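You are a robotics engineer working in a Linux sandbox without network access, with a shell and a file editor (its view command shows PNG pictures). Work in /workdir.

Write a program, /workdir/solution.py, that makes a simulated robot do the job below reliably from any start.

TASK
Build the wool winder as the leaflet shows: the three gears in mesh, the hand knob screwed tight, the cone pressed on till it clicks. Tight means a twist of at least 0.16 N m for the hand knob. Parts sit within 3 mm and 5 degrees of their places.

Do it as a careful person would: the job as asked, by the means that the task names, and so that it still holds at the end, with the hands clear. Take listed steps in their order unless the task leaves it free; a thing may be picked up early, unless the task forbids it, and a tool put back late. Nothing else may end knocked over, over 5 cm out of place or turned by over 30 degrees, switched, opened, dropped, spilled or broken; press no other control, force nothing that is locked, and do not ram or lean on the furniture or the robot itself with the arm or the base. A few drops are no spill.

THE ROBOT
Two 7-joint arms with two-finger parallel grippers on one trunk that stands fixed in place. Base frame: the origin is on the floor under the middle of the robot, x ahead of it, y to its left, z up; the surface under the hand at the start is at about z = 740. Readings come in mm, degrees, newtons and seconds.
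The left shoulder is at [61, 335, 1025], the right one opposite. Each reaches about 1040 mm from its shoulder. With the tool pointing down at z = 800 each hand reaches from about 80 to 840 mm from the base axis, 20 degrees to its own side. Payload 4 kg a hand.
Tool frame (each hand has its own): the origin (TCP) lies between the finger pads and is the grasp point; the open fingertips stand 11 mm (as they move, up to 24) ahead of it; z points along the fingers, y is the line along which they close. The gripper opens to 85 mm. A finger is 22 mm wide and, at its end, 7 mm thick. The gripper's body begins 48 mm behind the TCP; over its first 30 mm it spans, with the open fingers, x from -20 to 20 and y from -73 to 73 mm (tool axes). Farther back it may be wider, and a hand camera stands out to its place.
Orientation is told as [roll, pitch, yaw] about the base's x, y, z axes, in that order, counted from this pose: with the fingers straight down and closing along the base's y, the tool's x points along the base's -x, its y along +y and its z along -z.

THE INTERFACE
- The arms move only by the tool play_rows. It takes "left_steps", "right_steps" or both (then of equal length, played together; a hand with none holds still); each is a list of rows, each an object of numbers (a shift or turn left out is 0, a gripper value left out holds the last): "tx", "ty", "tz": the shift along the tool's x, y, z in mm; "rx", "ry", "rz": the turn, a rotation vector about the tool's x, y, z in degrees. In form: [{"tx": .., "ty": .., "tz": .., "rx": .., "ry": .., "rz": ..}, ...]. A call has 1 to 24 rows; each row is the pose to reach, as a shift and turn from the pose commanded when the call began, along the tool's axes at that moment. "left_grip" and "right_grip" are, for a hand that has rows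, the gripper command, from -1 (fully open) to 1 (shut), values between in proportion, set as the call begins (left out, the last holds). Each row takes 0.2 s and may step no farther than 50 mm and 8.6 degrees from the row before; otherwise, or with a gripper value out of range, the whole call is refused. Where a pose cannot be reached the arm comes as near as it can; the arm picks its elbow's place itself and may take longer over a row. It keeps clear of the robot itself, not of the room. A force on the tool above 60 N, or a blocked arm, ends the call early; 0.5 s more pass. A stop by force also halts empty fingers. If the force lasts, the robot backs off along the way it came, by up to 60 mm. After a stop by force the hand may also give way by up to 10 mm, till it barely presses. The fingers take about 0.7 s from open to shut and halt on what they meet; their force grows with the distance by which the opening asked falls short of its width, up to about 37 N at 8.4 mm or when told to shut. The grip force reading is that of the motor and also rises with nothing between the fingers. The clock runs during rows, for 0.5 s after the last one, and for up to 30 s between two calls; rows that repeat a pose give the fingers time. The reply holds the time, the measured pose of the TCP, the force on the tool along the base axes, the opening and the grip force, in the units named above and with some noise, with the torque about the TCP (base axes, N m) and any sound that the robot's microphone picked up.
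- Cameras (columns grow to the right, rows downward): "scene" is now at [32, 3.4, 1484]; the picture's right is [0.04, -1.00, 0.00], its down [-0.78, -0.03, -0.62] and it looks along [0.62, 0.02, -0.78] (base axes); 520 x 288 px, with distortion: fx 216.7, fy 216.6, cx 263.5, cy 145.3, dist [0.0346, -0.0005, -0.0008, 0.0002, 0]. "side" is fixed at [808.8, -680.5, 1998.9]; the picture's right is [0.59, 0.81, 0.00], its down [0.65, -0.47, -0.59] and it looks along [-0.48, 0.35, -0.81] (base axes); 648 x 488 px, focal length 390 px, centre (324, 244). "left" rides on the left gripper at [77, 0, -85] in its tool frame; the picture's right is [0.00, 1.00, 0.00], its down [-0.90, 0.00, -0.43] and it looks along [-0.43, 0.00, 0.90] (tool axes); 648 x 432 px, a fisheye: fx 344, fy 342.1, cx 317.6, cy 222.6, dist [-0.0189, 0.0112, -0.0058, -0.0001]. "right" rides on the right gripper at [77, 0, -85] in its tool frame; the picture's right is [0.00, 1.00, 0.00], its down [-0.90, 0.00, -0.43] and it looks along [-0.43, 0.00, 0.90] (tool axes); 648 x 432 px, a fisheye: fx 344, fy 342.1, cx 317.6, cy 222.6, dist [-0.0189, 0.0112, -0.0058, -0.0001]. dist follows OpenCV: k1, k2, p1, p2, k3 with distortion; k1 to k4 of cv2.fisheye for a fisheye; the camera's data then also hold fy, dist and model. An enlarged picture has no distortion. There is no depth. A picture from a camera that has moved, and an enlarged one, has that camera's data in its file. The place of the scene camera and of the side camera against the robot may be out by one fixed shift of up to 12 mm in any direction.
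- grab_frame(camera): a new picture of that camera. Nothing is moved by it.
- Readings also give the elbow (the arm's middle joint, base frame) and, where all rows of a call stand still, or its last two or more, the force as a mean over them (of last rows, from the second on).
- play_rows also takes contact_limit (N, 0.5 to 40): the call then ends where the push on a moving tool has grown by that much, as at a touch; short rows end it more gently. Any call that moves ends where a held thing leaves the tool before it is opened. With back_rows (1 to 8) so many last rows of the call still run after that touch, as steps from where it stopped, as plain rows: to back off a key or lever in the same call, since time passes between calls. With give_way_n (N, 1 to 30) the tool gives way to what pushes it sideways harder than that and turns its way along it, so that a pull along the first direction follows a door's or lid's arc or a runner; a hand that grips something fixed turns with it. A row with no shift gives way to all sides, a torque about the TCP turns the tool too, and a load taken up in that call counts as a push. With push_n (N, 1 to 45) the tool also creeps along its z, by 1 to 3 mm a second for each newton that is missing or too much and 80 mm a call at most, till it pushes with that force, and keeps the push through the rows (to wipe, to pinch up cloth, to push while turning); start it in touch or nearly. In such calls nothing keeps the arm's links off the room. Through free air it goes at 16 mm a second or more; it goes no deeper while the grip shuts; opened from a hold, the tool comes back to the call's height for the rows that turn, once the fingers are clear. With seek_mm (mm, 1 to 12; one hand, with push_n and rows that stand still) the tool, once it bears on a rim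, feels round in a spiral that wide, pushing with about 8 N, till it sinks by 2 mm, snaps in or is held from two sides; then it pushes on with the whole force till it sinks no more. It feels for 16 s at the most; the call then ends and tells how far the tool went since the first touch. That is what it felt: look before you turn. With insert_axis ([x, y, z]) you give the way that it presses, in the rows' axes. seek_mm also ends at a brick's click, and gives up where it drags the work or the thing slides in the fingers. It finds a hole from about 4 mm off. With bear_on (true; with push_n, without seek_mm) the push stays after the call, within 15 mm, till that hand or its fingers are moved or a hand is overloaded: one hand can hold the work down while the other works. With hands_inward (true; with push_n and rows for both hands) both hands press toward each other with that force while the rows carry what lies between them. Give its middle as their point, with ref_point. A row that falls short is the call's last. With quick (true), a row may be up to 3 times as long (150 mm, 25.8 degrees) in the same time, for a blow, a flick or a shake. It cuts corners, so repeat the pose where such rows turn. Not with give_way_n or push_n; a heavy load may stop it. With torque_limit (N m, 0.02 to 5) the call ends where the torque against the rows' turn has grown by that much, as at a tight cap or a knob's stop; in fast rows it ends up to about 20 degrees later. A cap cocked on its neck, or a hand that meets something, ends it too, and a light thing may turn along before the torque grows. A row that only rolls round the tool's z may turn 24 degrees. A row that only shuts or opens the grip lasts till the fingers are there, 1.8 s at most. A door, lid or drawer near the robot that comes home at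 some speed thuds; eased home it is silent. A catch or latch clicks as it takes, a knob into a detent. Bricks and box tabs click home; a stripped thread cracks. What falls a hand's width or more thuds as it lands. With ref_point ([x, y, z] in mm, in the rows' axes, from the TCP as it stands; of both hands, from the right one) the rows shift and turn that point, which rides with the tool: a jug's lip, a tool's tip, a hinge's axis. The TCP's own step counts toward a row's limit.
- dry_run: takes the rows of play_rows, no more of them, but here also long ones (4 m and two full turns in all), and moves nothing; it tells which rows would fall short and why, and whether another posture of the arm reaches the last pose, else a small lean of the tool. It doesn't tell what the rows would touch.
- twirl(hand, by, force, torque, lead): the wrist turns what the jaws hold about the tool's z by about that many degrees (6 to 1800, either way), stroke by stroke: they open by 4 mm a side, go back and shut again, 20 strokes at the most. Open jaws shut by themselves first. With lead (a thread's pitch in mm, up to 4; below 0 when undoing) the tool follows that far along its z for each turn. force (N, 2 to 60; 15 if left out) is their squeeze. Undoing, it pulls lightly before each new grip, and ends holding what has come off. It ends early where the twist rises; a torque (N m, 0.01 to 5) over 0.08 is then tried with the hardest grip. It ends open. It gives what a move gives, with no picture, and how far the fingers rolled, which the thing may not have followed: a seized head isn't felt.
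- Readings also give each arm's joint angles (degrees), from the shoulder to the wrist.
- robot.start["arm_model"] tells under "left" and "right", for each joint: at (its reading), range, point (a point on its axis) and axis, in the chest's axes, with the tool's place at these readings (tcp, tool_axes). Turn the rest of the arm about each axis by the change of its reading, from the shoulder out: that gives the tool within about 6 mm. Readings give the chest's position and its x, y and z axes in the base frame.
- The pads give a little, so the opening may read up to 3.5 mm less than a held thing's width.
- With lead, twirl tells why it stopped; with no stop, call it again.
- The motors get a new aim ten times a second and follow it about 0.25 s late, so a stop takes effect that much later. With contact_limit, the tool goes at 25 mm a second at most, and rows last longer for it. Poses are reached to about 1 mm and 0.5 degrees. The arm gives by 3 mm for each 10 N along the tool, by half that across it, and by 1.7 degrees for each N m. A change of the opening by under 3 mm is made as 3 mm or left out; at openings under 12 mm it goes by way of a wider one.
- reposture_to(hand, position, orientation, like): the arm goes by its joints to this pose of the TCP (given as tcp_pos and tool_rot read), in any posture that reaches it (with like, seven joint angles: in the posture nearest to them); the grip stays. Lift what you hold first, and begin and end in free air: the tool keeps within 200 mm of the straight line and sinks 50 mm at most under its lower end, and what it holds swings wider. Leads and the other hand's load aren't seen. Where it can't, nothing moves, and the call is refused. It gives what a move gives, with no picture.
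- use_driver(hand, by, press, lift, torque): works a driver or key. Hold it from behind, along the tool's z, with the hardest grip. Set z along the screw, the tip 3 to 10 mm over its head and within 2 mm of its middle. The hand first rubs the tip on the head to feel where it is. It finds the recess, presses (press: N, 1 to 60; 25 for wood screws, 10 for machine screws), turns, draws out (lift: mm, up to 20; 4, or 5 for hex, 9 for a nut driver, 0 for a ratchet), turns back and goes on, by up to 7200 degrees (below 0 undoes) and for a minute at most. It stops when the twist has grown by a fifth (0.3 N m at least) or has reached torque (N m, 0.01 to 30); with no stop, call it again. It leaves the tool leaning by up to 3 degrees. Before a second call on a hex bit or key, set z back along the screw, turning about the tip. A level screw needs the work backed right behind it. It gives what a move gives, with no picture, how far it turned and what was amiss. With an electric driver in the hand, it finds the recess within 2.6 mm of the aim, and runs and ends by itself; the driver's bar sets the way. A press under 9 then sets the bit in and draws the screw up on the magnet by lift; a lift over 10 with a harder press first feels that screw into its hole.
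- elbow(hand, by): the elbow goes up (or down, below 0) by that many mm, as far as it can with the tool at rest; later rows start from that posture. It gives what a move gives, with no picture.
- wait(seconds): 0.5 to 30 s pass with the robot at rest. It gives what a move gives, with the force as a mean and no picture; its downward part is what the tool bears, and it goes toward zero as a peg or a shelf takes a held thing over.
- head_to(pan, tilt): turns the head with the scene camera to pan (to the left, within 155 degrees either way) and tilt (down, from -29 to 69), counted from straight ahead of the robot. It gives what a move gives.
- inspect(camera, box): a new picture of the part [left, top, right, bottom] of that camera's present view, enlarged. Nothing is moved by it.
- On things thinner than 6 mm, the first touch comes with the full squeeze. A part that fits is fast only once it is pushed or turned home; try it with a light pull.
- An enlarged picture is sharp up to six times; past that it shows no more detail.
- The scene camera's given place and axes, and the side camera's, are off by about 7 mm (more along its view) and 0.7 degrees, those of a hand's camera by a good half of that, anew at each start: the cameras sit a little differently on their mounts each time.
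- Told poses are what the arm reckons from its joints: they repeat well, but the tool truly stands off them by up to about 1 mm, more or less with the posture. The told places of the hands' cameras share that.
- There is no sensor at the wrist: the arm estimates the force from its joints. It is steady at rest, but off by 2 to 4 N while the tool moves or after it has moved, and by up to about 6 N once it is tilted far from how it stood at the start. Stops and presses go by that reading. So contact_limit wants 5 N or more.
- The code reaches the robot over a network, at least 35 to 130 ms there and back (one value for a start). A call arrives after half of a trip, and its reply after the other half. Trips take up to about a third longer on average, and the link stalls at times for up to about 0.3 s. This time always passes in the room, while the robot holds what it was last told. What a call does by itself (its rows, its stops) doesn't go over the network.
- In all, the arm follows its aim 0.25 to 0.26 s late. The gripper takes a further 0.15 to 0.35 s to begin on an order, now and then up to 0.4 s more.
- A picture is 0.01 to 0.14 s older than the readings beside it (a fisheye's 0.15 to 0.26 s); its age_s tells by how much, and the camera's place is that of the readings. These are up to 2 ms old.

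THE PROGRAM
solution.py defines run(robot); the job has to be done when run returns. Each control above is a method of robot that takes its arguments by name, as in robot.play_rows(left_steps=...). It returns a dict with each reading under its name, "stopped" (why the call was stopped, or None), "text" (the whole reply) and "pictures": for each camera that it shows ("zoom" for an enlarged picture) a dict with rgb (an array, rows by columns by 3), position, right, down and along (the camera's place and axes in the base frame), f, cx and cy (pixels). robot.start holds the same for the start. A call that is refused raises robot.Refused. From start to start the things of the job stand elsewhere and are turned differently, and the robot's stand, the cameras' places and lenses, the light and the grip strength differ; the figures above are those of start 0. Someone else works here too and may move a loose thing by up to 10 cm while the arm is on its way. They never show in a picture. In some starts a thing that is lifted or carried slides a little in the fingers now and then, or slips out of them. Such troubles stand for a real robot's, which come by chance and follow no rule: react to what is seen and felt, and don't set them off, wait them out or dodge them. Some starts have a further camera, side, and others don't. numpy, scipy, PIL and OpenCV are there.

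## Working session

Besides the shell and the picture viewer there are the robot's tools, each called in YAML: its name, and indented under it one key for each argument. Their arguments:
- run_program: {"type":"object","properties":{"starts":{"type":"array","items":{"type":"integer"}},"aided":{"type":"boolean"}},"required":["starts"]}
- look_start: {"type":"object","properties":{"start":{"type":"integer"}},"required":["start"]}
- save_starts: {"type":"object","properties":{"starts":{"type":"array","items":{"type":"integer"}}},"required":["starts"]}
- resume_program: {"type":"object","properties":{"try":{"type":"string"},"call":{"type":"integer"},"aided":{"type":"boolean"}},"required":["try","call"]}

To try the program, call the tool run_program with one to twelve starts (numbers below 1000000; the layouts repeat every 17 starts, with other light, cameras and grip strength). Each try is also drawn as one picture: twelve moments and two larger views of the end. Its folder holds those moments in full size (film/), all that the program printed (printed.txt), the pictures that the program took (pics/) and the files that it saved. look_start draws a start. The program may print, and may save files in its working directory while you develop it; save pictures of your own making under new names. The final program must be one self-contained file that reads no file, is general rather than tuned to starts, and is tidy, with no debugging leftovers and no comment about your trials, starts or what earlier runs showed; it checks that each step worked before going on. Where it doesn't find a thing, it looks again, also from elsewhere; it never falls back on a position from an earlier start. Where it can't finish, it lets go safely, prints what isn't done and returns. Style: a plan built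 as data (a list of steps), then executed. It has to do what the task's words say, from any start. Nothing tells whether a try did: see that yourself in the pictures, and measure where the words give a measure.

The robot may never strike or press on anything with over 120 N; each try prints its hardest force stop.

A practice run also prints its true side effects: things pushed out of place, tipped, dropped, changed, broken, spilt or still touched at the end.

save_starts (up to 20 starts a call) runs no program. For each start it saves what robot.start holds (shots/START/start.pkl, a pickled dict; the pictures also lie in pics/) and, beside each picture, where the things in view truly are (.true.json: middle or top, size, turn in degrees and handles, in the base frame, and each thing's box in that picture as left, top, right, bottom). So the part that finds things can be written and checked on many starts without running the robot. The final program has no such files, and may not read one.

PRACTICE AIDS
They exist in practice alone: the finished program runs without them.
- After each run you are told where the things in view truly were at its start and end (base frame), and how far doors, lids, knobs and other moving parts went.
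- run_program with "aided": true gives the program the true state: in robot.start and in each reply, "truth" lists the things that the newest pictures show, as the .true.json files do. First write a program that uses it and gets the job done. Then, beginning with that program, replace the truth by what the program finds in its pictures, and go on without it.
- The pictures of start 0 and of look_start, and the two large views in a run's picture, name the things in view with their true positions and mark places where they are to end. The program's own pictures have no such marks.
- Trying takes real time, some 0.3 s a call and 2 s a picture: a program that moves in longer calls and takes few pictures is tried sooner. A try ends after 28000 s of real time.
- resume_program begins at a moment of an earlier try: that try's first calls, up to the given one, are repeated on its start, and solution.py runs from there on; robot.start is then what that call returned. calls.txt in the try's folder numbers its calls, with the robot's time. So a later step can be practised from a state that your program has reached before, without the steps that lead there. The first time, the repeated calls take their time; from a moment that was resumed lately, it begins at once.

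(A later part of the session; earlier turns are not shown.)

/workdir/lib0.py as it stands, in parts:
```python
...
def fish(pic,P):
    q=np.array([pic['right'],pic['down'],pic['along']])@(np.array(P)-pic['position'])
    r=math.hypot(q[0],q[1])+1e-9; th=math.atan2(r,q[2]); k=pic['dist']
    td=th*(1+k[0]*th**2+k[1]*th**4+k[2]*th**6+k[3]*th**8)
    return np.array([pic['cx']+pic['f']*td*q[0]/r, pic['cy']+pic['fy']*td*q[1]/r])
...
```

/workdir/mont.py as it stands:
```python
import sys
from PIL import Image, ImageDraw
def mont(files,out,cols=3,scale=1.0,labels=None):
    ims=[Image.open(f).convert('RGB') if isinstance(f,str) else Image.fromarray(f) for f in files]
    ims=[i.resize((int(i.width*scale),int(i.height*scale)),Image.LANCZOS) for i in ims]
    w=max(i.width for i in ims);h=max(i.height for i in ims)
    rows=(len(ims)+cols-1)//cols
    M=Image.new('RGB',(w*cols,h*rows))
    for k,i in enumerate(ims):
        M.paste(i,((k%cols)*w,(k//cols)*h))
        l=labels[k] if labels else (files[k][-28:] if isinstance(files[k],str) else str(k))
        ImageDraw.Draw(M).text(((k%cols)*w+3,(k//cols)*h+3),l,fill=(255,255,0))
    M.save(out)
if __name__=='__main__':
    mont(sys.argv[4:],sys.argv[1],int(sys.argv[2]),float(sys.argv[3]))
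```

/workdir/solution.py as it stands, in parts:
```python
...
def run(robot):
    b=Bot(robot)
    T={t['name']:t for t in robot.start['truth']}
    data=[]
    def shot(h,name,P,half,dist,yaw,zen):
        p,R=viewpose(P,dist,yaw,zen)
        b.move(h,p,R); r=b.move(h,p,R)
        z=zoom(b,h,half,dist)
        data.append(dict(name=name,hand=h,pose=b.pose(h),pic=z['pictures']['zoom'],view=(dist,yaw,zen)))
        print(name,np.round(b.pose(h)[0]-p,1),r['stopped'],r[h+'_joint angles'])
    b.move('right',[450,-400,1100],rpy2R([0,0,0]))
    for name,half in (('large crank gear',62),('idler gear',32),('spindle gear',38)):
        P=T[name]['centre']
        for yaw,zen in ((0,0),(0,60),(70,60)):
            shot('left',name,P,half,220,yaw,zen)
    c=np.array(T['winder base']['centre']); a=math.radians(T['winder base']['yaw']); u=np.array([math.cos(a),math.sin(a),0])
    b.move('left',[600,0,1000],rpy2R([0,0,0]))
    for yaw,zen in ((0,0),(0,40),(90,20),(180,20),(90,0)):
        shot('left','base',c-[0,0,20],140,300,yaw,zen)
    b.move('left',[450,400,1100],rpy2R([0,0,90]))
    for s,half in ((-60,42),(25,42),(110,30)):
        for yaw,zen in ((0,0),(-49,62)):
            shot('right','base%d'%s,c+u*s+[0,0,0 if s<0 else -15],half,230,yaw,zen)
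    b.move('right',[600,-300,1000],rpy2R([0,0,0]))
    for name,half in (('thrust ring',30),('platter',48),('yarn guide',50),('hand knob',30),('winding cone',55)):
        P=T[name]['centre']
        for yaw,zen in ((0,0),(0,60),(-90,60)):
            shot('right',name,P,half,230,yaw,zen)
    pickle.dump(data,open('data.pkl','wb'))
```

View /workdir/v/a.png

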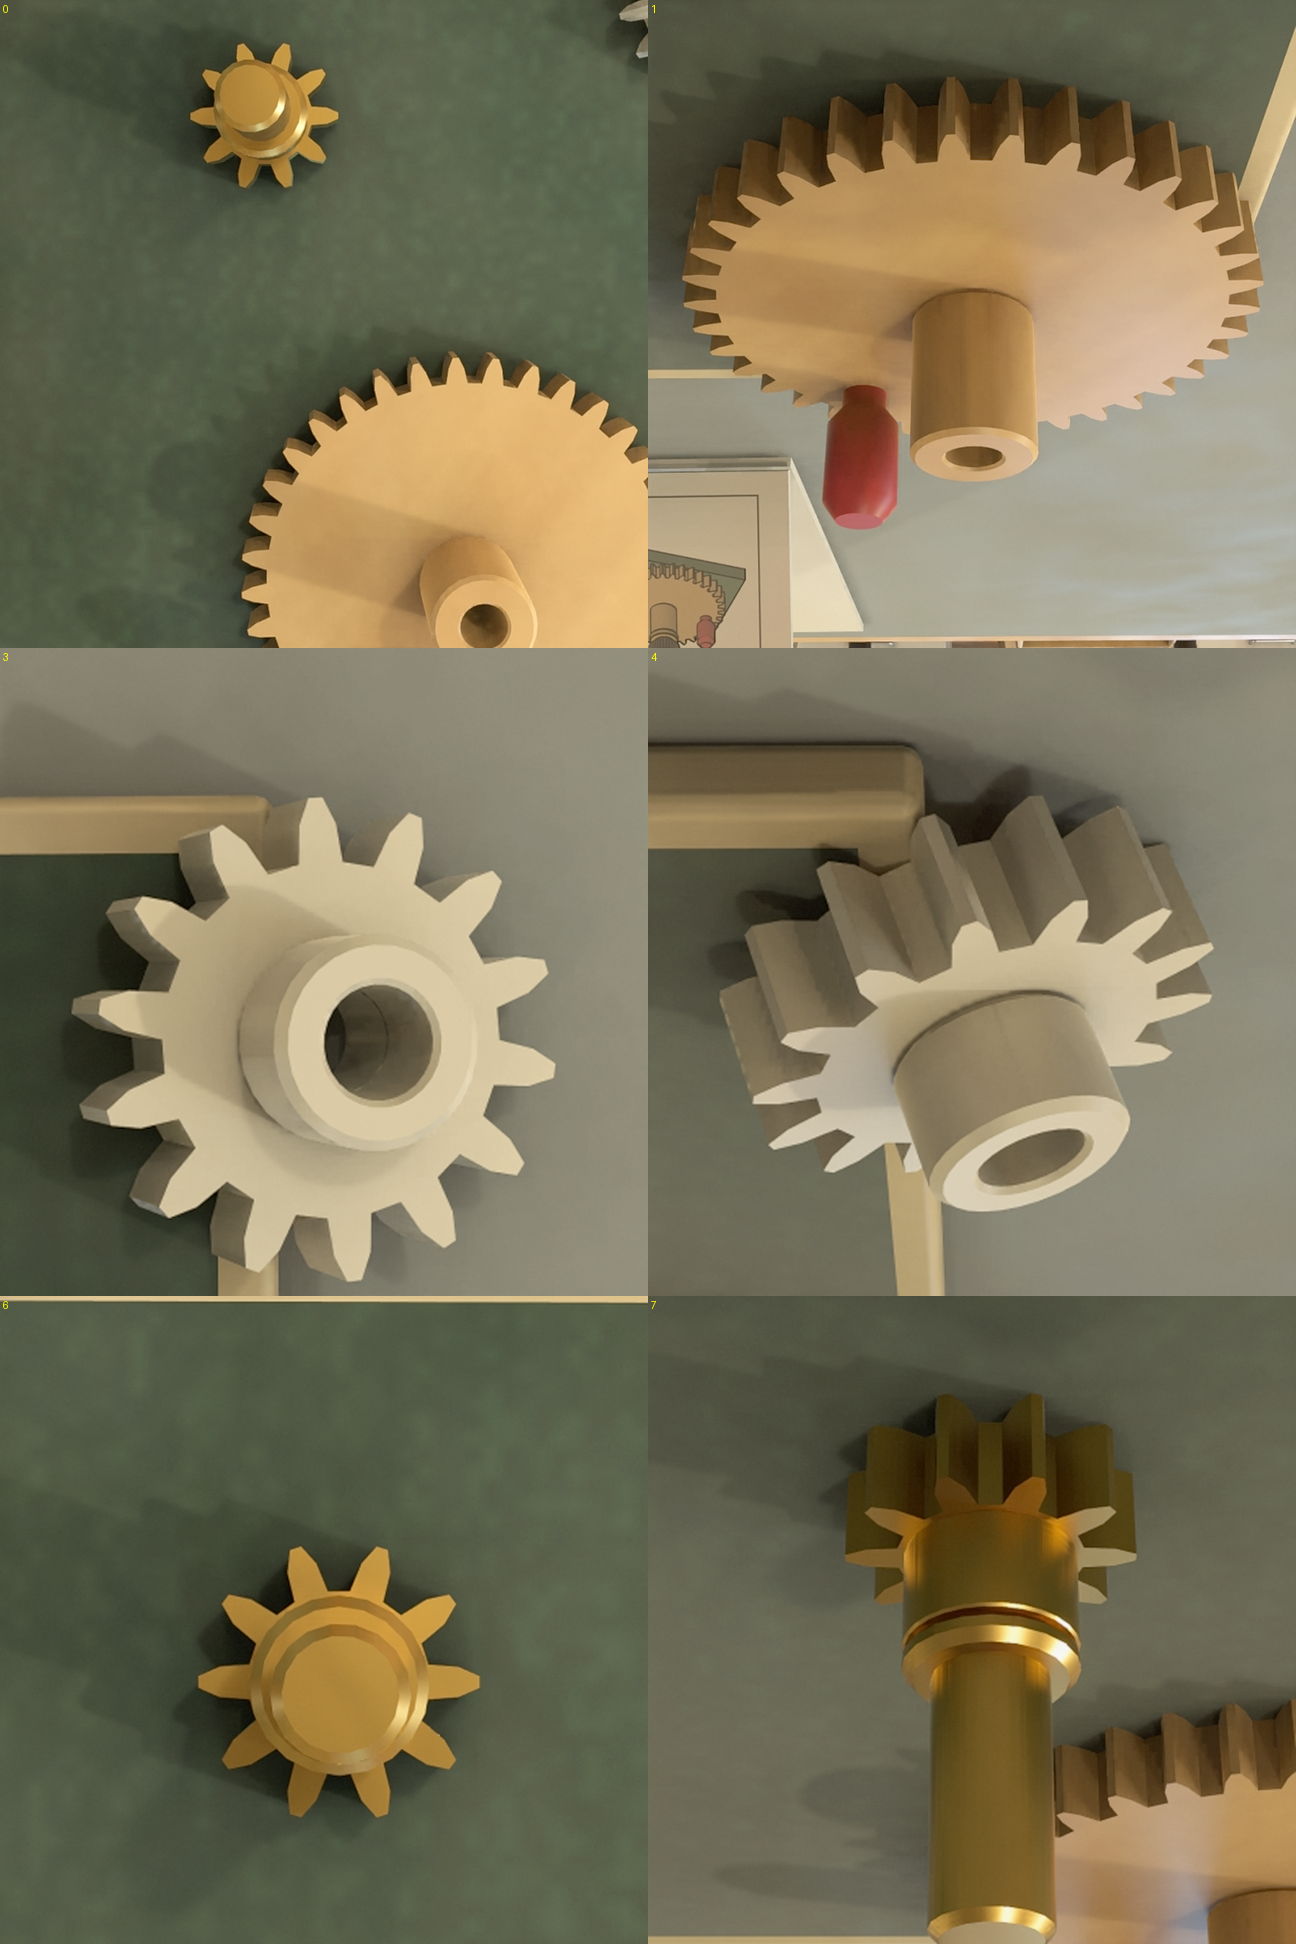

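View /workdir/v/b.png

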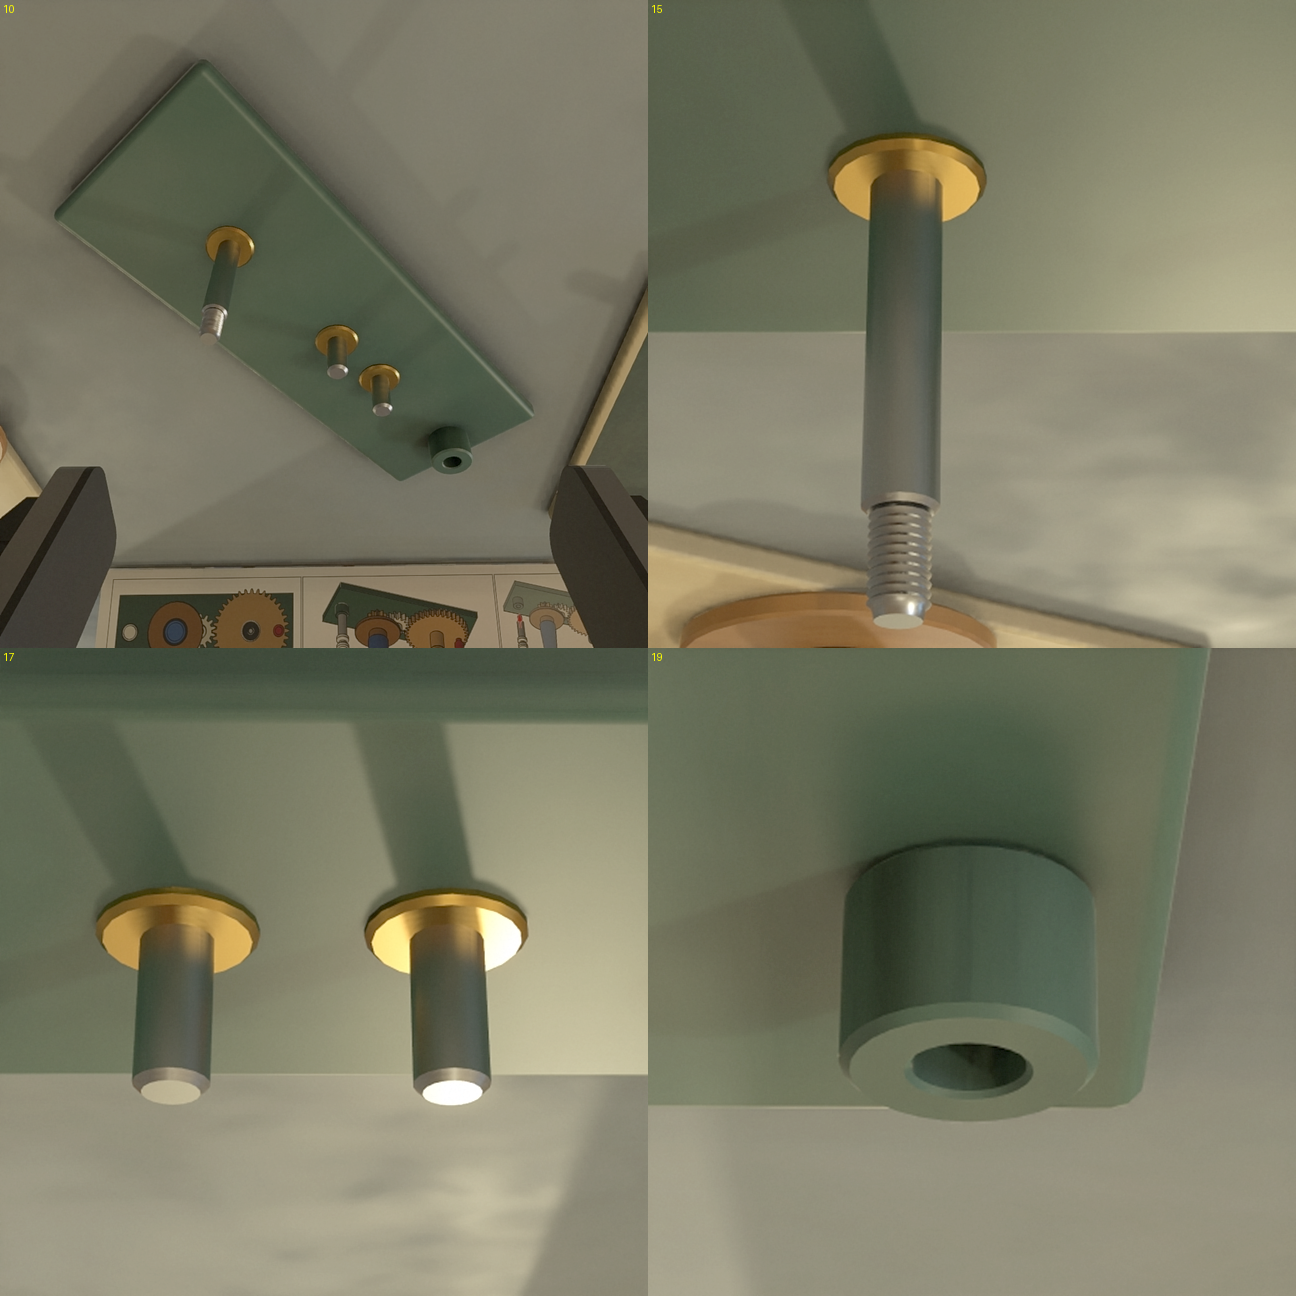

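View /workdir/v/c.png

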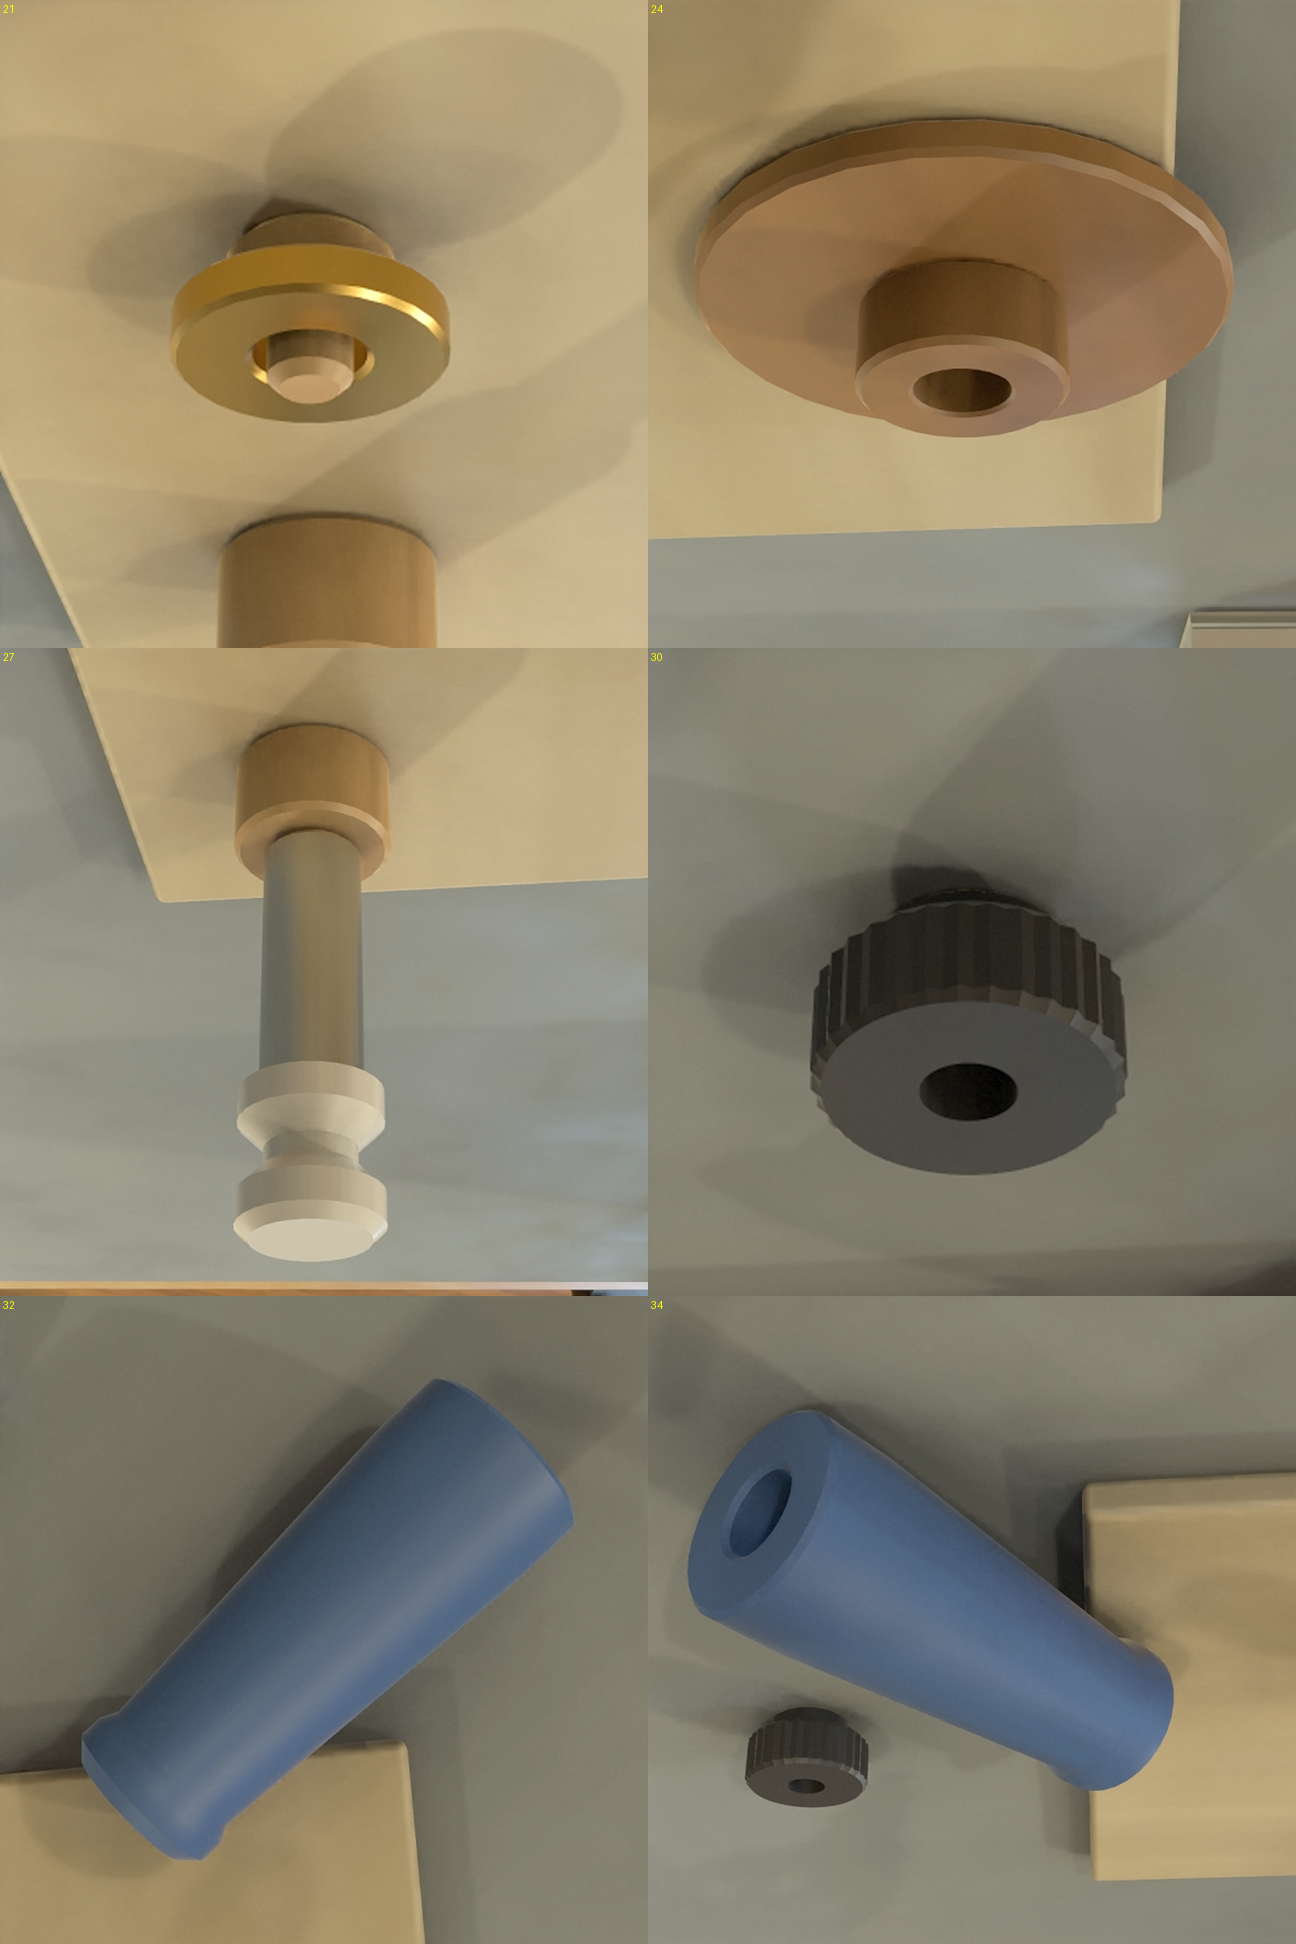

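```bash
cd /workdir; mkdir -p src; cat > src/00_head.py <<'EOF'
"""Builds the wool winder: finds each part by its edges, takes it, and seats it on the base."""
import math
from dataclasses import dataclass, field

import cv2
import numpy as np
from scipy.spatial.transform import Rotation

TABLE = 740.0
BOARD = 8.0
UP = np.array([0.0, 0.0, 1.0])
HANDS = ("left", "right")


class Trouble(Exception):
    """A step did not work out."""


# ---------------------------------------------------------------- geometry

def unit(v):
    v = np.asarray(v, float)
    return v / (np.linalg.norm(v, axis=-1, keepdims=True) + 1e-12)


def turn(vector):
    """Rotation matrix of a rotation vector in degrees."""
    return cv2.Rodrigues(np.radians(np.asarray(vector, float)))[0]


def turn_of(matrix):
    """Rotation vector, in degrees, of a rotation matrix."""
    return Rotation.from_matrix(matrix).as_rotvec(degrees=True)


def heading(degrees):
    return np.array([math.cos(math.radians(degrees)), math.sin(math.radians(degrees)), 0.0])


def bearing(v):
    return math.degrees(math.atan2(v[1], v[0]))


def angle_between(a, b):
    return math.degrees(math.acos(np.clip(unit(a) @ unit(b), -1, 1)))


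def swing(a, b):
    """The shortest rotation that takes direction a to direction b."""
    axis = np.cross(a, b)
    if np.linalg.norm(axis) < 1e-9:
        axis = np.cross(a, [1.0, 0.3, 0.0])
    return turn(unit(axis) * angle_between(a, b))


def wrap(value, period=360.0):
    return (value + period / 2) % period - period / 2


class Pose:
    """A place p and axes R (as columns)."""

    def __init__(self, p=(0, 0, 0), R=None):
        self.p = np.array(p, float)
        self.R = np.eye(3) if R is None else np.array(R, float)

    def __call__(self, points):
        return np.asarray(points, float) @ self.R.T + self.p

    def __mul__(self, other):
        return Pose(self(other.p), self.R @ other.R)

    def inverse(self):
        return Pose(-self.R.T @ self.p, self.R.T)

    def local(self, points):
        return (np.asarray(points, float) - self.p) @ self.R

    def shifted(self, by):
        return Pose(self.p + by, self.R)

    def turned(self, matrix, about=None):
        about = self.p if about is None else about
        return Pose(about + matrix @ (self.p - about), matrix @ self.R)

    @property
    def axis(self):
        return self.R[:, 2]

    @property
    def tilt(self):
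        return angle_between(self.axis, UP)

    @property
    def yaw(self):
        return bearing((swing(self.axis, UP) @ self.R)[:, 0])

EOF
cat > src/10_shapes.py <<'EOF'

# ---------------------------------------------------------------- shapes

def along_lines(starts, ends, spacing):
    """Points and directions along straight lines."""
    points, directions = [], []
    for a, b in zip(np.asarray(starts, float), np.asarray(ends, float)):
        n = max(1, round(np.linalg.norm(b - a) / spacing))
        points.append(a + np.outer((np.arange(n) + 0.5) / n, b - a))
        directions.append(np.tile(unit(b - a), (n, 1)))
    return np.vstack(points), np.vstack(directions)


class Lathe:
    """A turned body. Its profile (r, z) runs from the bottom, outwards, up and inwards again."""

    GRID = 8.0

    def __init__(self, profile, at=(0.0, 0.0)):
        self.profile = np.array(profile, float)
        self.at = np.array([*at, 0.0])
        self.low, self.high = self.profile[:, 1].min(), self.profile[:, 1].max()
        self.radius = self.profile[:, 0].max()
        cells = (self.profile - (0, self.low)) * self.GRID
        section = np.zeros((int(cells[:, 1].max()) + 2, int(cells[:, 0].max()) + 2), np.uint8)
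        cv2.fillPoly(section, [np.round(cells).astype(np.int32)], 1)
        self.section = cv2.erode(section, np.ones((3, 3), np.uint8)).astype(bool)
        self.section[0] = False

    def contains(self, points):
        q = points - self.at
        row = np.clip((q[..., 2] - self.low) * self.GRID + 0.5, 0, self.section.shape[0] - 1)
        column = np.minimum(np.hypot(q[..., 0], q[..., 1]) * self.GRID + 0.5, self.section.shape[1] - 1)
        return self.section[row.astype(int), column.astype(int)]

    def edges(self, eye, spacing, coarse):
        """Rims, and the outline as it is seen from the eye."""
        eye = eye - self.at
        found, last = [], np.array([-9.0, -9.0])
        for corner in self.profile:
            r, z = corner
            if r <= 0 or (coarse and np.linalg.norm(corner - last) < 2.2):
                continue
            last = corner
            a = np.linspace(0, 2 * np.pi, max(10, round(2 * np.pi * r / spacing)), endpoint=False)
            found.append((np.c_[r * np.cos(a), r * np.sin(a), np.full(len(a), z)],
                          np.c_[-np.sin(a), np.cos(a), np.zeros(len(a))]))
        for (r0, z0), (r1, z1) in zip(self.profile, self.profile[1:]):
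            if z1 - z0 < 1.9:
                continue
            cosine = (r0 + (r1 - r0) / (z1 - z0) * (eye[2] - z0)) / (math.hypot(eye[0], eye[1]) + 1e-9)
            if abs(cosine) < 0.97:
                for side in (-1, 1):
                    out = heading(bearing(eye) + side * math.degrees(math.acos(cosine)))
                    found.append(along_lines([out * r0 + UP * z0], [out * r1 + UP * z1], spacing * 0.7))
        return np.vstack([p for p, _ in found]) + self.at, np.vstack([d for _, d in found])

    def surface(self, spacing):
        rims = along_lines(self.profile[:-1], self.profile[1:], spacing)[0]
        rings = []
        for r, z in np.vstack([rims, self.profile]):
            a = np.linspace(0, 2 * np.pi, max(1, round(2 * np.pi * r / spacing)), endpoint=False)
            rings.append(np.c_[r * np.cos(a), r * np.sin(a), np.full(len(a), z)])
        return np.vstack(rings) + self.at


class Teeth:
    """A toothed disc. The flank lists (radius, half width) from root to tip; a tooth lies on x."""

    def __init__(self, count, flank, low, high):
        self.count, self.flank, self.low, self.high = count, np.array(flank, float), low, high
        self.root, self.radius = self.flank[0, 0], self.flank[-1, 0]
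        tooth = np.vstack([self.flank * (1, -1), self.flank[::-1]])
        tooth = np.c_[np.sqrt(tooth[:, 0] ** 2 - tooth[:, 1] ** 2), tooth[:, 1], np.zeros(len(tooth))]
        self.outline = np.vstack([tooth @ turn(UP * 360 * k / count).T for k in range(count)])
        self.samples = {}

    def contains(self, points):
        r = np.hypot(points[..., 0], points[..., 1])
        inside = (points[..., 2] > self.low + 0.1) & (points[..., 2] < self.high - 0.1) & (r < self.radius - 0.1)
        q, r = points[inside], r[inside]
        off = np.abs(wrap(np.arctan2(q[:, 1], q[:, 0]), 2 * np.pi / self.count)) * r
        inside[inside] = (r < self.root - 0.1) | (off < np.interp(r, *self.flank.T) - 0.1)
        return inside

    def edges(self, eye, spacing, coarse):
        if spacing not in self.samples:
            self.samples[spacing] = along_lines(self.outline, np.roll(self.outline, -1, 0), spacing)
        points, directions = self.samples[spacing]
        if coarse:
            flanks = np.abs(np.sum(unit(points) * directions, 1)) > 0.7
            points, directions = points[flanks][::3], directions[flanks][::3]
        tips = self.outline[np.hypot(*self.outline[:, :2].T) > self.radius - 0.01][::2 if coarse else 1]
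        sideways = np.abs(unit(eye)[2]) < 0.85
        posts = along_lines(tips + UP * self.low, tips + UP * self.high, spacing * 3)
        return (np.vstack([points + UP * self.high, points + UP * self.low] + [posts[0]] * int(sideways)),
                np.vstack([directions, directions] + [posts[1]] * int(sideways)))

    def surface(self, spacing):
        return Lathe([(0, self.low), (self.radius, self.low), (self.radius, self.high), (0, self.high)]).surface(spacing)


class Slab:
    """A flat box that stands on z = 0."""

    def __init__(self, length, width, high):
        self.half, self.low, self.high = np.array([length, width]) / 2, 0.0, high
        self.radius = float(np.linalg.norm(self.half))

    def contains(self, points):
        return ((np.abs(points[..., :2]) < self.half - 0.2).all(-1)
                & (points[..., 2] > 0.2) & (points[..., 2] < self.high - 0.2))

    def edges(self, eye, spacing, coarse):
        corners = np.c_[np.array([(1, 1), (-1, 1), (-1, -1), (1, -1)]) * self.half, np.zeros(4)]
        points, directions = along_lines(corners, np.roll(corners, 1, 0), spacing * 3)
        facing = np.sum(np.cross(UP, directions) * (eye - points), 1) > 0
        return points + np.outer(~facing, UP * self.high), directions

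    def surface(self, spacing):
        x, y = (np.linspace(-h, h, round(2 * h / spacing) + 1) for h in self.half)
        return np.array([(a, b, self.high) for a in x for b in y])


class Shape:
    """Solids that make up one thing; z runs up along its axis from its foot."""

    def __init__(self, *solids):
        self.solids = solids
        self.teeth = next((s.count for s in solids if isinstance(s, Teeth)), 0)
        self.height = max(s.high for s in solids)
        self.radius = max(s.radius for s in solids)
        self.middle = UP * self.height / 2
        self.cloud = np.vstack([s.surface(4.0 if self.radius < 100 else 7.0) for s in solids])

    def contains(self, points):
        return np.logical_or.reduce([s.contains(points) for s in self.solids])

    def hides(self, points, eye):
        """Which points, given in the shape's axes, it hides from the eye."""
        way = unit(eye - points)
        reach = min(math.hypot(self.height, 2 * self.radius), 110.0)
        near = np.maximum(np.sum((self.middle - points) * way, 1) - reach / 2, 0) * (self.radius < 100)
        steps = near[:, None] + np.r_[0.6, 1.5, np.arange(3.0, reach + 3, 3.0)]
        return self.contains(points[:, None] + steps[..., None] * way[:, None]).any(1)

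    def edges(self, eye, spacing, coarse=False):
        """Points and directions of the edges that the eye sees, all in the shape's axes."""
        found = [s.edges(eye, spacing, coarse) for s in self.solids]
        points, directions = np.vstack([p for p, _ in found]), np.vstack([d for _, d in found])
        seen = ~self.hides(points, eye) & (np.abs(np.sum(unit(eye - points) * directions, 1)) < 0.93)
        return points[seen], directions[seen]

EOF
cat > src/30_fit.py <<'EOF'

# ---------------------------------------------------------------- pictures

class View:
    """A picture and its camera. The mount is the camera's true pose in its told axes."""

    def __init__(self, picture, mount=None):
        self.picture = picture
        self.rgb = picture["rgb"]
        self.height, self.width = self.rgb.shape[:2]
        self.focal = np.array([picture["f"], picture.get("fy", picture["f"])], float)
        self.centre = np.array([picture["cx"], picture["cy"]], float)
        self.dist = picture.get("dist")
        axes = np.array([picture["right"], picture["down"], picture["along"]], float).T
        self.told = Pose(picture["position"], Rotation.from_matrix(axes).as_matrix())
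        self.camera = self.told * mount if mount else self.told
        self.tone = cv2.GaussianBlur(np.log(self.rgb.astype(np.float32) + 14), (0, 0), 0.9)
        self.blockers = []

    def bend(self, r):
        """Distance from the picture's centre, in focal lengths, of a ray whose slope is r."""
        if self.dist is None:
            return r
        k = self.dist
        if self.picture.get("model") == "fisheye":
            a = np.arctan(r)
            return a * (1 + k[0] * a ** 2 + k[1] * a ** 4 + k[2] * a ** 6 + k[3] * a ** 8)
        r = np.minimum(r, 3.0)
        return r * (1 + k[0] * r ** 2 + k[1] * r ** 4)

    def project(self, points):
        q = self.camera.local(points)
        slope = q[..., :2] / np.maximum(q[..., 2:], 1.0)
        r = np.linalg.norm(slope, axis=-1, keepdims=True) + 1e-9
        return self.centre + self.focal * slope * self.bend(r) / r

    def rays(self, pixels):
        bent = (np.asarray(pixels, float) - self.centre) / self.focal
        r = np.linalg.norm(bent, axis=-1, keepdims=True) + 1e-9
        slopes = np.tan(np.linspace(0, 1.24, 600))
        slope = bent / r * (r if self.dist is None else np.interp(r, self.bend(slopes), slopes))
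        return unit(np.concatenate([slope, np.ones_like(r)], -1)) @ self.camera.R.T

    def on_level(self, pixels, z):
        rays = self.rays(pixels)
        return self.camera.p + rays * ((z - self.camera.p[2]) / np.minimum(rays[..., 2:], -0.05))

    def scale(self, point):
        """Pixels to the millimetre at a point."""
        way = unit(point - self.camera.p)
        across = unit(np.cross(way, self.camera.R[:, 1]))
        steps = self.project(point + np.array([across, np.cross(way, across)])) - self.project(point)
        return math.sqrt(abs(np.linalg.det(steps))) + 1e-6

    def shows(self, points, margin=3):
        u, v = self.project(points).T
        seen = (u > margin) & (v > margin) & (u < self.width - margin) & (v < self.height - margin)
        for shape, pose in self.blockers:
            seen &= ~shape.hides(pose.local(points), pose.local(self.camera.p))
        return seen

    def steps_across(self, pixels, normals, reach):
        """Offsets and strengths of the steps in colour along each normal."""
        offsets = np.arange(-reach - 2, reach + 3, dtype=np.float32)
        line = pixels[:, None] + offsets[:, None] * normals[:, None]
        tangents = (normals[:, ::-1] * (1, -1))[:, None]
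        tone = sum(cv2.remap(self.tone, (line + s * tangents).astype(np.float32), None, cv2.INTER_LINEAR,
                             borderMode=cv2.BORDER_REPLICATE) for s in (-1.5, 0, 1.5)) / 3
        slope = np.linalg.norm(tone[:, 2:] - tone[:, :-2], axis=2)
        before, here, after = slope[:, :-2], slope[:, 1:-1], slope[:, 2:]
        floor = 0.02 + 2.5 * np.percentile(slope, 30)
        strength = (here > before) * (here >= after) * here ** 3 / (here ** 3 + floor ** 3)
        shift = (after - before) / (2 * (2 * here - before - after) + 1e-6)
        return offsets[2:-2] + np.clip(shift, -0.5, 0.5), strength


class Trace:
    """The edges of a shape in one view, with the steps in colour that lie near them."""

    def __init__(self, view, shape, pose, reach):
        self.view, self.scale = view, view.scale(pose(shape.middle))
        spacing = 1.5 if shape.radius < 30 and self.scale > 1.6 else 2.5
        points, directions = shape.edges(pose.local(view.camera.p), spacing)
        seen = view.shows(pose(points))
        self.share = seen.mean()
        self.points, directions = points[seen], directions[seen]
        self.usable = len(self.points) >= 12
        if self.usable:
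            self.pixels = view.project(pose(self.points))
            tangents = unit(view.project(pose(self.points + 0.05 * directions)) - self.pixels)
            self.normals = tangents[:, ::-1] * (1, -1)
            self.offsets, self.strengths = view.steps_across(self.pixels, self.normals, math.ceil(reach * self.scale) + 2)

    def across(self, world):
        return np.sum((self.view.project(world) - self.pixels) * self.normals, 1)

    def pull(self, pose, blur):
        """For each edge point: where it is, its gradient, how far off the step is, and its weight."""
        world = pose(self.points)
        now = self.across(world)
        gradient = np.stack([self.across(world + 0.05 * e) - now for e in np.eye(3)], 1) / 0.05
        sigma = max(blur * self.scale, 0.7)
        gaps = self.offsets - now[:, None]
        odds = self.strengths * np.exp(-0.5 * (gaps / sigma) ** 2)
        total = odds.sum(1)
        weight = total / (total + 0.15) / sigma ** 2 * 120 / max(len(world), 120)
        return world, gradient, (odds * gaps).sum(1) / (total + 1e-9), weight

    def match(self, pose):
        """The share of the edges that the picture bears out, less what chance would give."""
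        if not self.usable:
            return 0.0
        gaps = self.offsets - self.across(pose(self.points))[:, None]
        near = max(0.22 * self.scale, 0.8)
        hit, *beside = ((self.strengths * np.exp(-0.5 * ((gaps - s) / near) ** 4)).max(1).mean()
                        for s in (0, -3 * near, 3 * near))
        return float(hit - 0.5 * np.mean(beside))


FREE = (20.0, 20.0, 20.0, 20.0, 20.0, 20.0)


def fit(shape, pose, views, slack=FREE, blurs=(1.5, 0.7, 0.3, 0.15), mount=None):
    """Moves a pose till the shape's edges lie on those in the views; gives it and its match.

    The slack tells how far (mm, degrees) it may be off along and about the base's axes.
    A given mount, that of the views' camera, is fitted with it, in place.
    """
    spread = np.r_[slack, [4.0] * 3, [0.5] * 3, [0.25] * 3 * len(views)]
    if mount is None:
        spread[6:12] = 1e-4
    if len(views) == 1:
        spread[12:] = 1e-4
    moved = np.zeros(len(spread))
    if mount is not None:
        moved[6:12] = np.r_[mount.p, turn_of(mount.R)]
    per_degree = math.radians(1)
    traces = []
    for blur in blurs:
        drifts = moved[12:].reshape(-1, 3)
        traces = [Trace(view, shape, pose.shifted(drift), max(3 * blur, 1.0)) for view, drift in zip(views, drifts)]
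        for _ in range(5):
            normal, side = np.diag(spread ** -2.0), -moved * spread ** -2.0
            middle = pose(shape.middle)
            for k, trace in enumerate(traces):
                if not trace.usable:
                    continue
                world, gradient, gap, weight = trace.pull(pose.shifted(drifts[k]), blur)
                camera = trace.view.camera
                rows = np.zeros((len(gap), len(spread)))
                rows[:, 0:3] = rows[:, 12 + 3 * k:15 + 3 * k] = gradient
                rows[:, 3:6] = np.cross(world - middle, gradient) * per_degree
                rows[:, 6:9] = -gradient @ camera.R
                rows[:, 9:12] = -np.cross(world - camera.p, gradient) @ camera.R * per_degree
                normal += rows.T @ (rows * weight[:, None])
                side += rows.T @ (gap * weight)
            step = np.linalg.solve(normal, side)
            moved += step
            pose = pose.turned(turn(step[3:6]), middle).shifted(step[:3])
            if mount is not None:
                mount.p, mount.R = moved[6:9].copy(), turn(moved[9:12])
                for view in views:
                    view.camera = view.told * mount
    matches = [t.match(pose.shifted(drift)) for t, drift in zip(traces, moved[12:].reshape(-1, 3))]
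    counts = [len(t.points) for t in traces]
    return pose, float(np.average(matches, weights=np.add(counts, 1e-6)))

EOF
cat > src/20_parts.py <<'EOF'

PLATE, SEAT = 12.0, 14.0
CRANK_X, IDLER_X, SPINDLE_X, SOCKET_X = -60.0, 15.0, 51.0, 110.0
WASHER = [(0, PLATE), (11, PLATE), (11, SEAT - 0.5), (10.5, SEAT), (5, SEAT)]
SHORT_POST = WASHER + [(5, 35), (3.8, 36.2), (0, 36.2)]
SHAPES = {
    "base": Shape(
        Slab(259, 99, PLATE),
        Lathe(WASHER + [(5, 62.5), (4.4, 63), (4, 63), (4, 77), (3, 78), (0, 78)], (CRANK_X, 0)),
        Lathe(SHORT_POST, (IDLER_X, 0)),
        Lathe(SHORT_POST, (SPINDLE_X, 0)),
        Lathe([(0, PLATE), (12, PLATE), (12, 27), (11, 28), (5.8, 28), (5.3, 27.5), (5.3, 14), (0, 14)], (SOCKET_X, 0))),
    "crank gear": Shape(
        Teeth(36, [(50.25, 2.5), (54, 1.9), (56.5, 0.8)], 0, 12),
        Lathe([(5.3, 12), (11, 12), (11, 41), (10, 42), (5.8, 42), (5.3, 41.5)])),
    "idler gear": Shape(
        Teeth(14, [(17.25, 2.1), (21, 1.85), (23.5, 0.75)], 0, 12),
        Lathe([(5.3, 12), (10, 12), (10, 24), (9, 25), (5.8, 25), (5.3, 24.5)])),
    "spindle gear": Shape(
        Teeth(10, [(11.25, 1.9), (15, 1.8), (17.5, 0.7)], 0, 12),
        Lathe([(5.3, 12), (10.5, 12), (10.5, 24), (10.5, 27), (9, 28.5), (7, 28.5), (7, 59.5), (5.7, 61), (0, 61)])),
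    "thrust ring": Shape(Lathe([(5.3, 0.5), (5.8, 0), (12.4, 0), (13, 0.6), (13, 4.4), (12.4, 5), (5.8, 5), (5.3, 4.5)])),
    "hand knob": Shape(Lathe([(4.2, 0), (9, 0), (9, 4), (13.7, 4), (13.7, 15), (13, 16), (4.2, 16)])),
    "platter": Shape(Lathe([(7.3, 0), (41, 0), (41, 4), (40, 5), (16, 5), (16, 19), (15, 20), (7.8, 20), (7.3, 19.5)])),
    "winding cone": Shape(Lathe([(7.8, 0), (17.2, 0), (18, 0.8), (13, 82), (14.5, 85), (14.5, 87.5), (12, 90), (0, 90)])),
    "yarn guide": Shape(Lathe([(0, 0), (4, 0), (5, 1), (5, 15), (7.5, 15), (7.5, 60), (10.7, 60), (10.7, 66), (6.5, 70), (6.5, 73),
                               (10.7, 76), (10.7, 81), (8.7, 83), (0, 83)])),
}
EOF
cat > dev.py <<'EOF'
import glob, pickle, json, time
exec(''.join(open(f).read() for f in sorted(glob.glob('/workdir/src/[0-4]*.py'))))
from mont import mont
np.set_printoptions(precision=2,suppress=True,linewidth=150)
NAME={'winder base':'base','large crank gear':'crank gear'}
def overlay(view,items,k=1,gam=0.7,spacing=1.0):
    im=(255*(view.rgb/255.)**gam).astype(np.uint8)
    im=cv2.resize(im,None,fx=k,fy=k,interpolation=cv2.INTER_CUBIC)
    for shape,pose in items:
        P,_=shape.edges(pose.local(view.camera.p),spacing)
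        P=pose(P); P=P[view.shows(P)]
        for u,v in view.project(P): cv2.circle(im,(int(round(((u+.5)*k-.5)*16)),int(round(((v+.5)*k-.5)*16))),12,(255,0,255),-1,cv2.LINE_AA,4)
    return im
EOF
cat > t.py <<'EOF'
from dev import *
D=pickle.load(open('geo0.pkl','rb'))
V=[View(d['pic']) for d in D]
sh=SHAPES['base']; pose=Pose([567,-51,740],turn([0,0,41]))
m=Pose()
vs=V[9:14]
pose,q=fit(sh,pose,vs,slack=(3,3,0.01,.001,.001,1),blurs=(4,3,2,1.5,1,.7,.3,.15),mount=m)
print(pose.p,pose.yaw,q,m.p,turn_of(m.R))
mont([overlay(v,[(sh,pose)]) for v in vs[1:]],'v/a.png',2)
EOF
python3 t.py
```

```text
[562.25 -57.12 740.  ] 41.51421217936018 0.3640387442484342 [-1.48 -5.75  8.37] [ 0.4  -0.07 -0.25]
```

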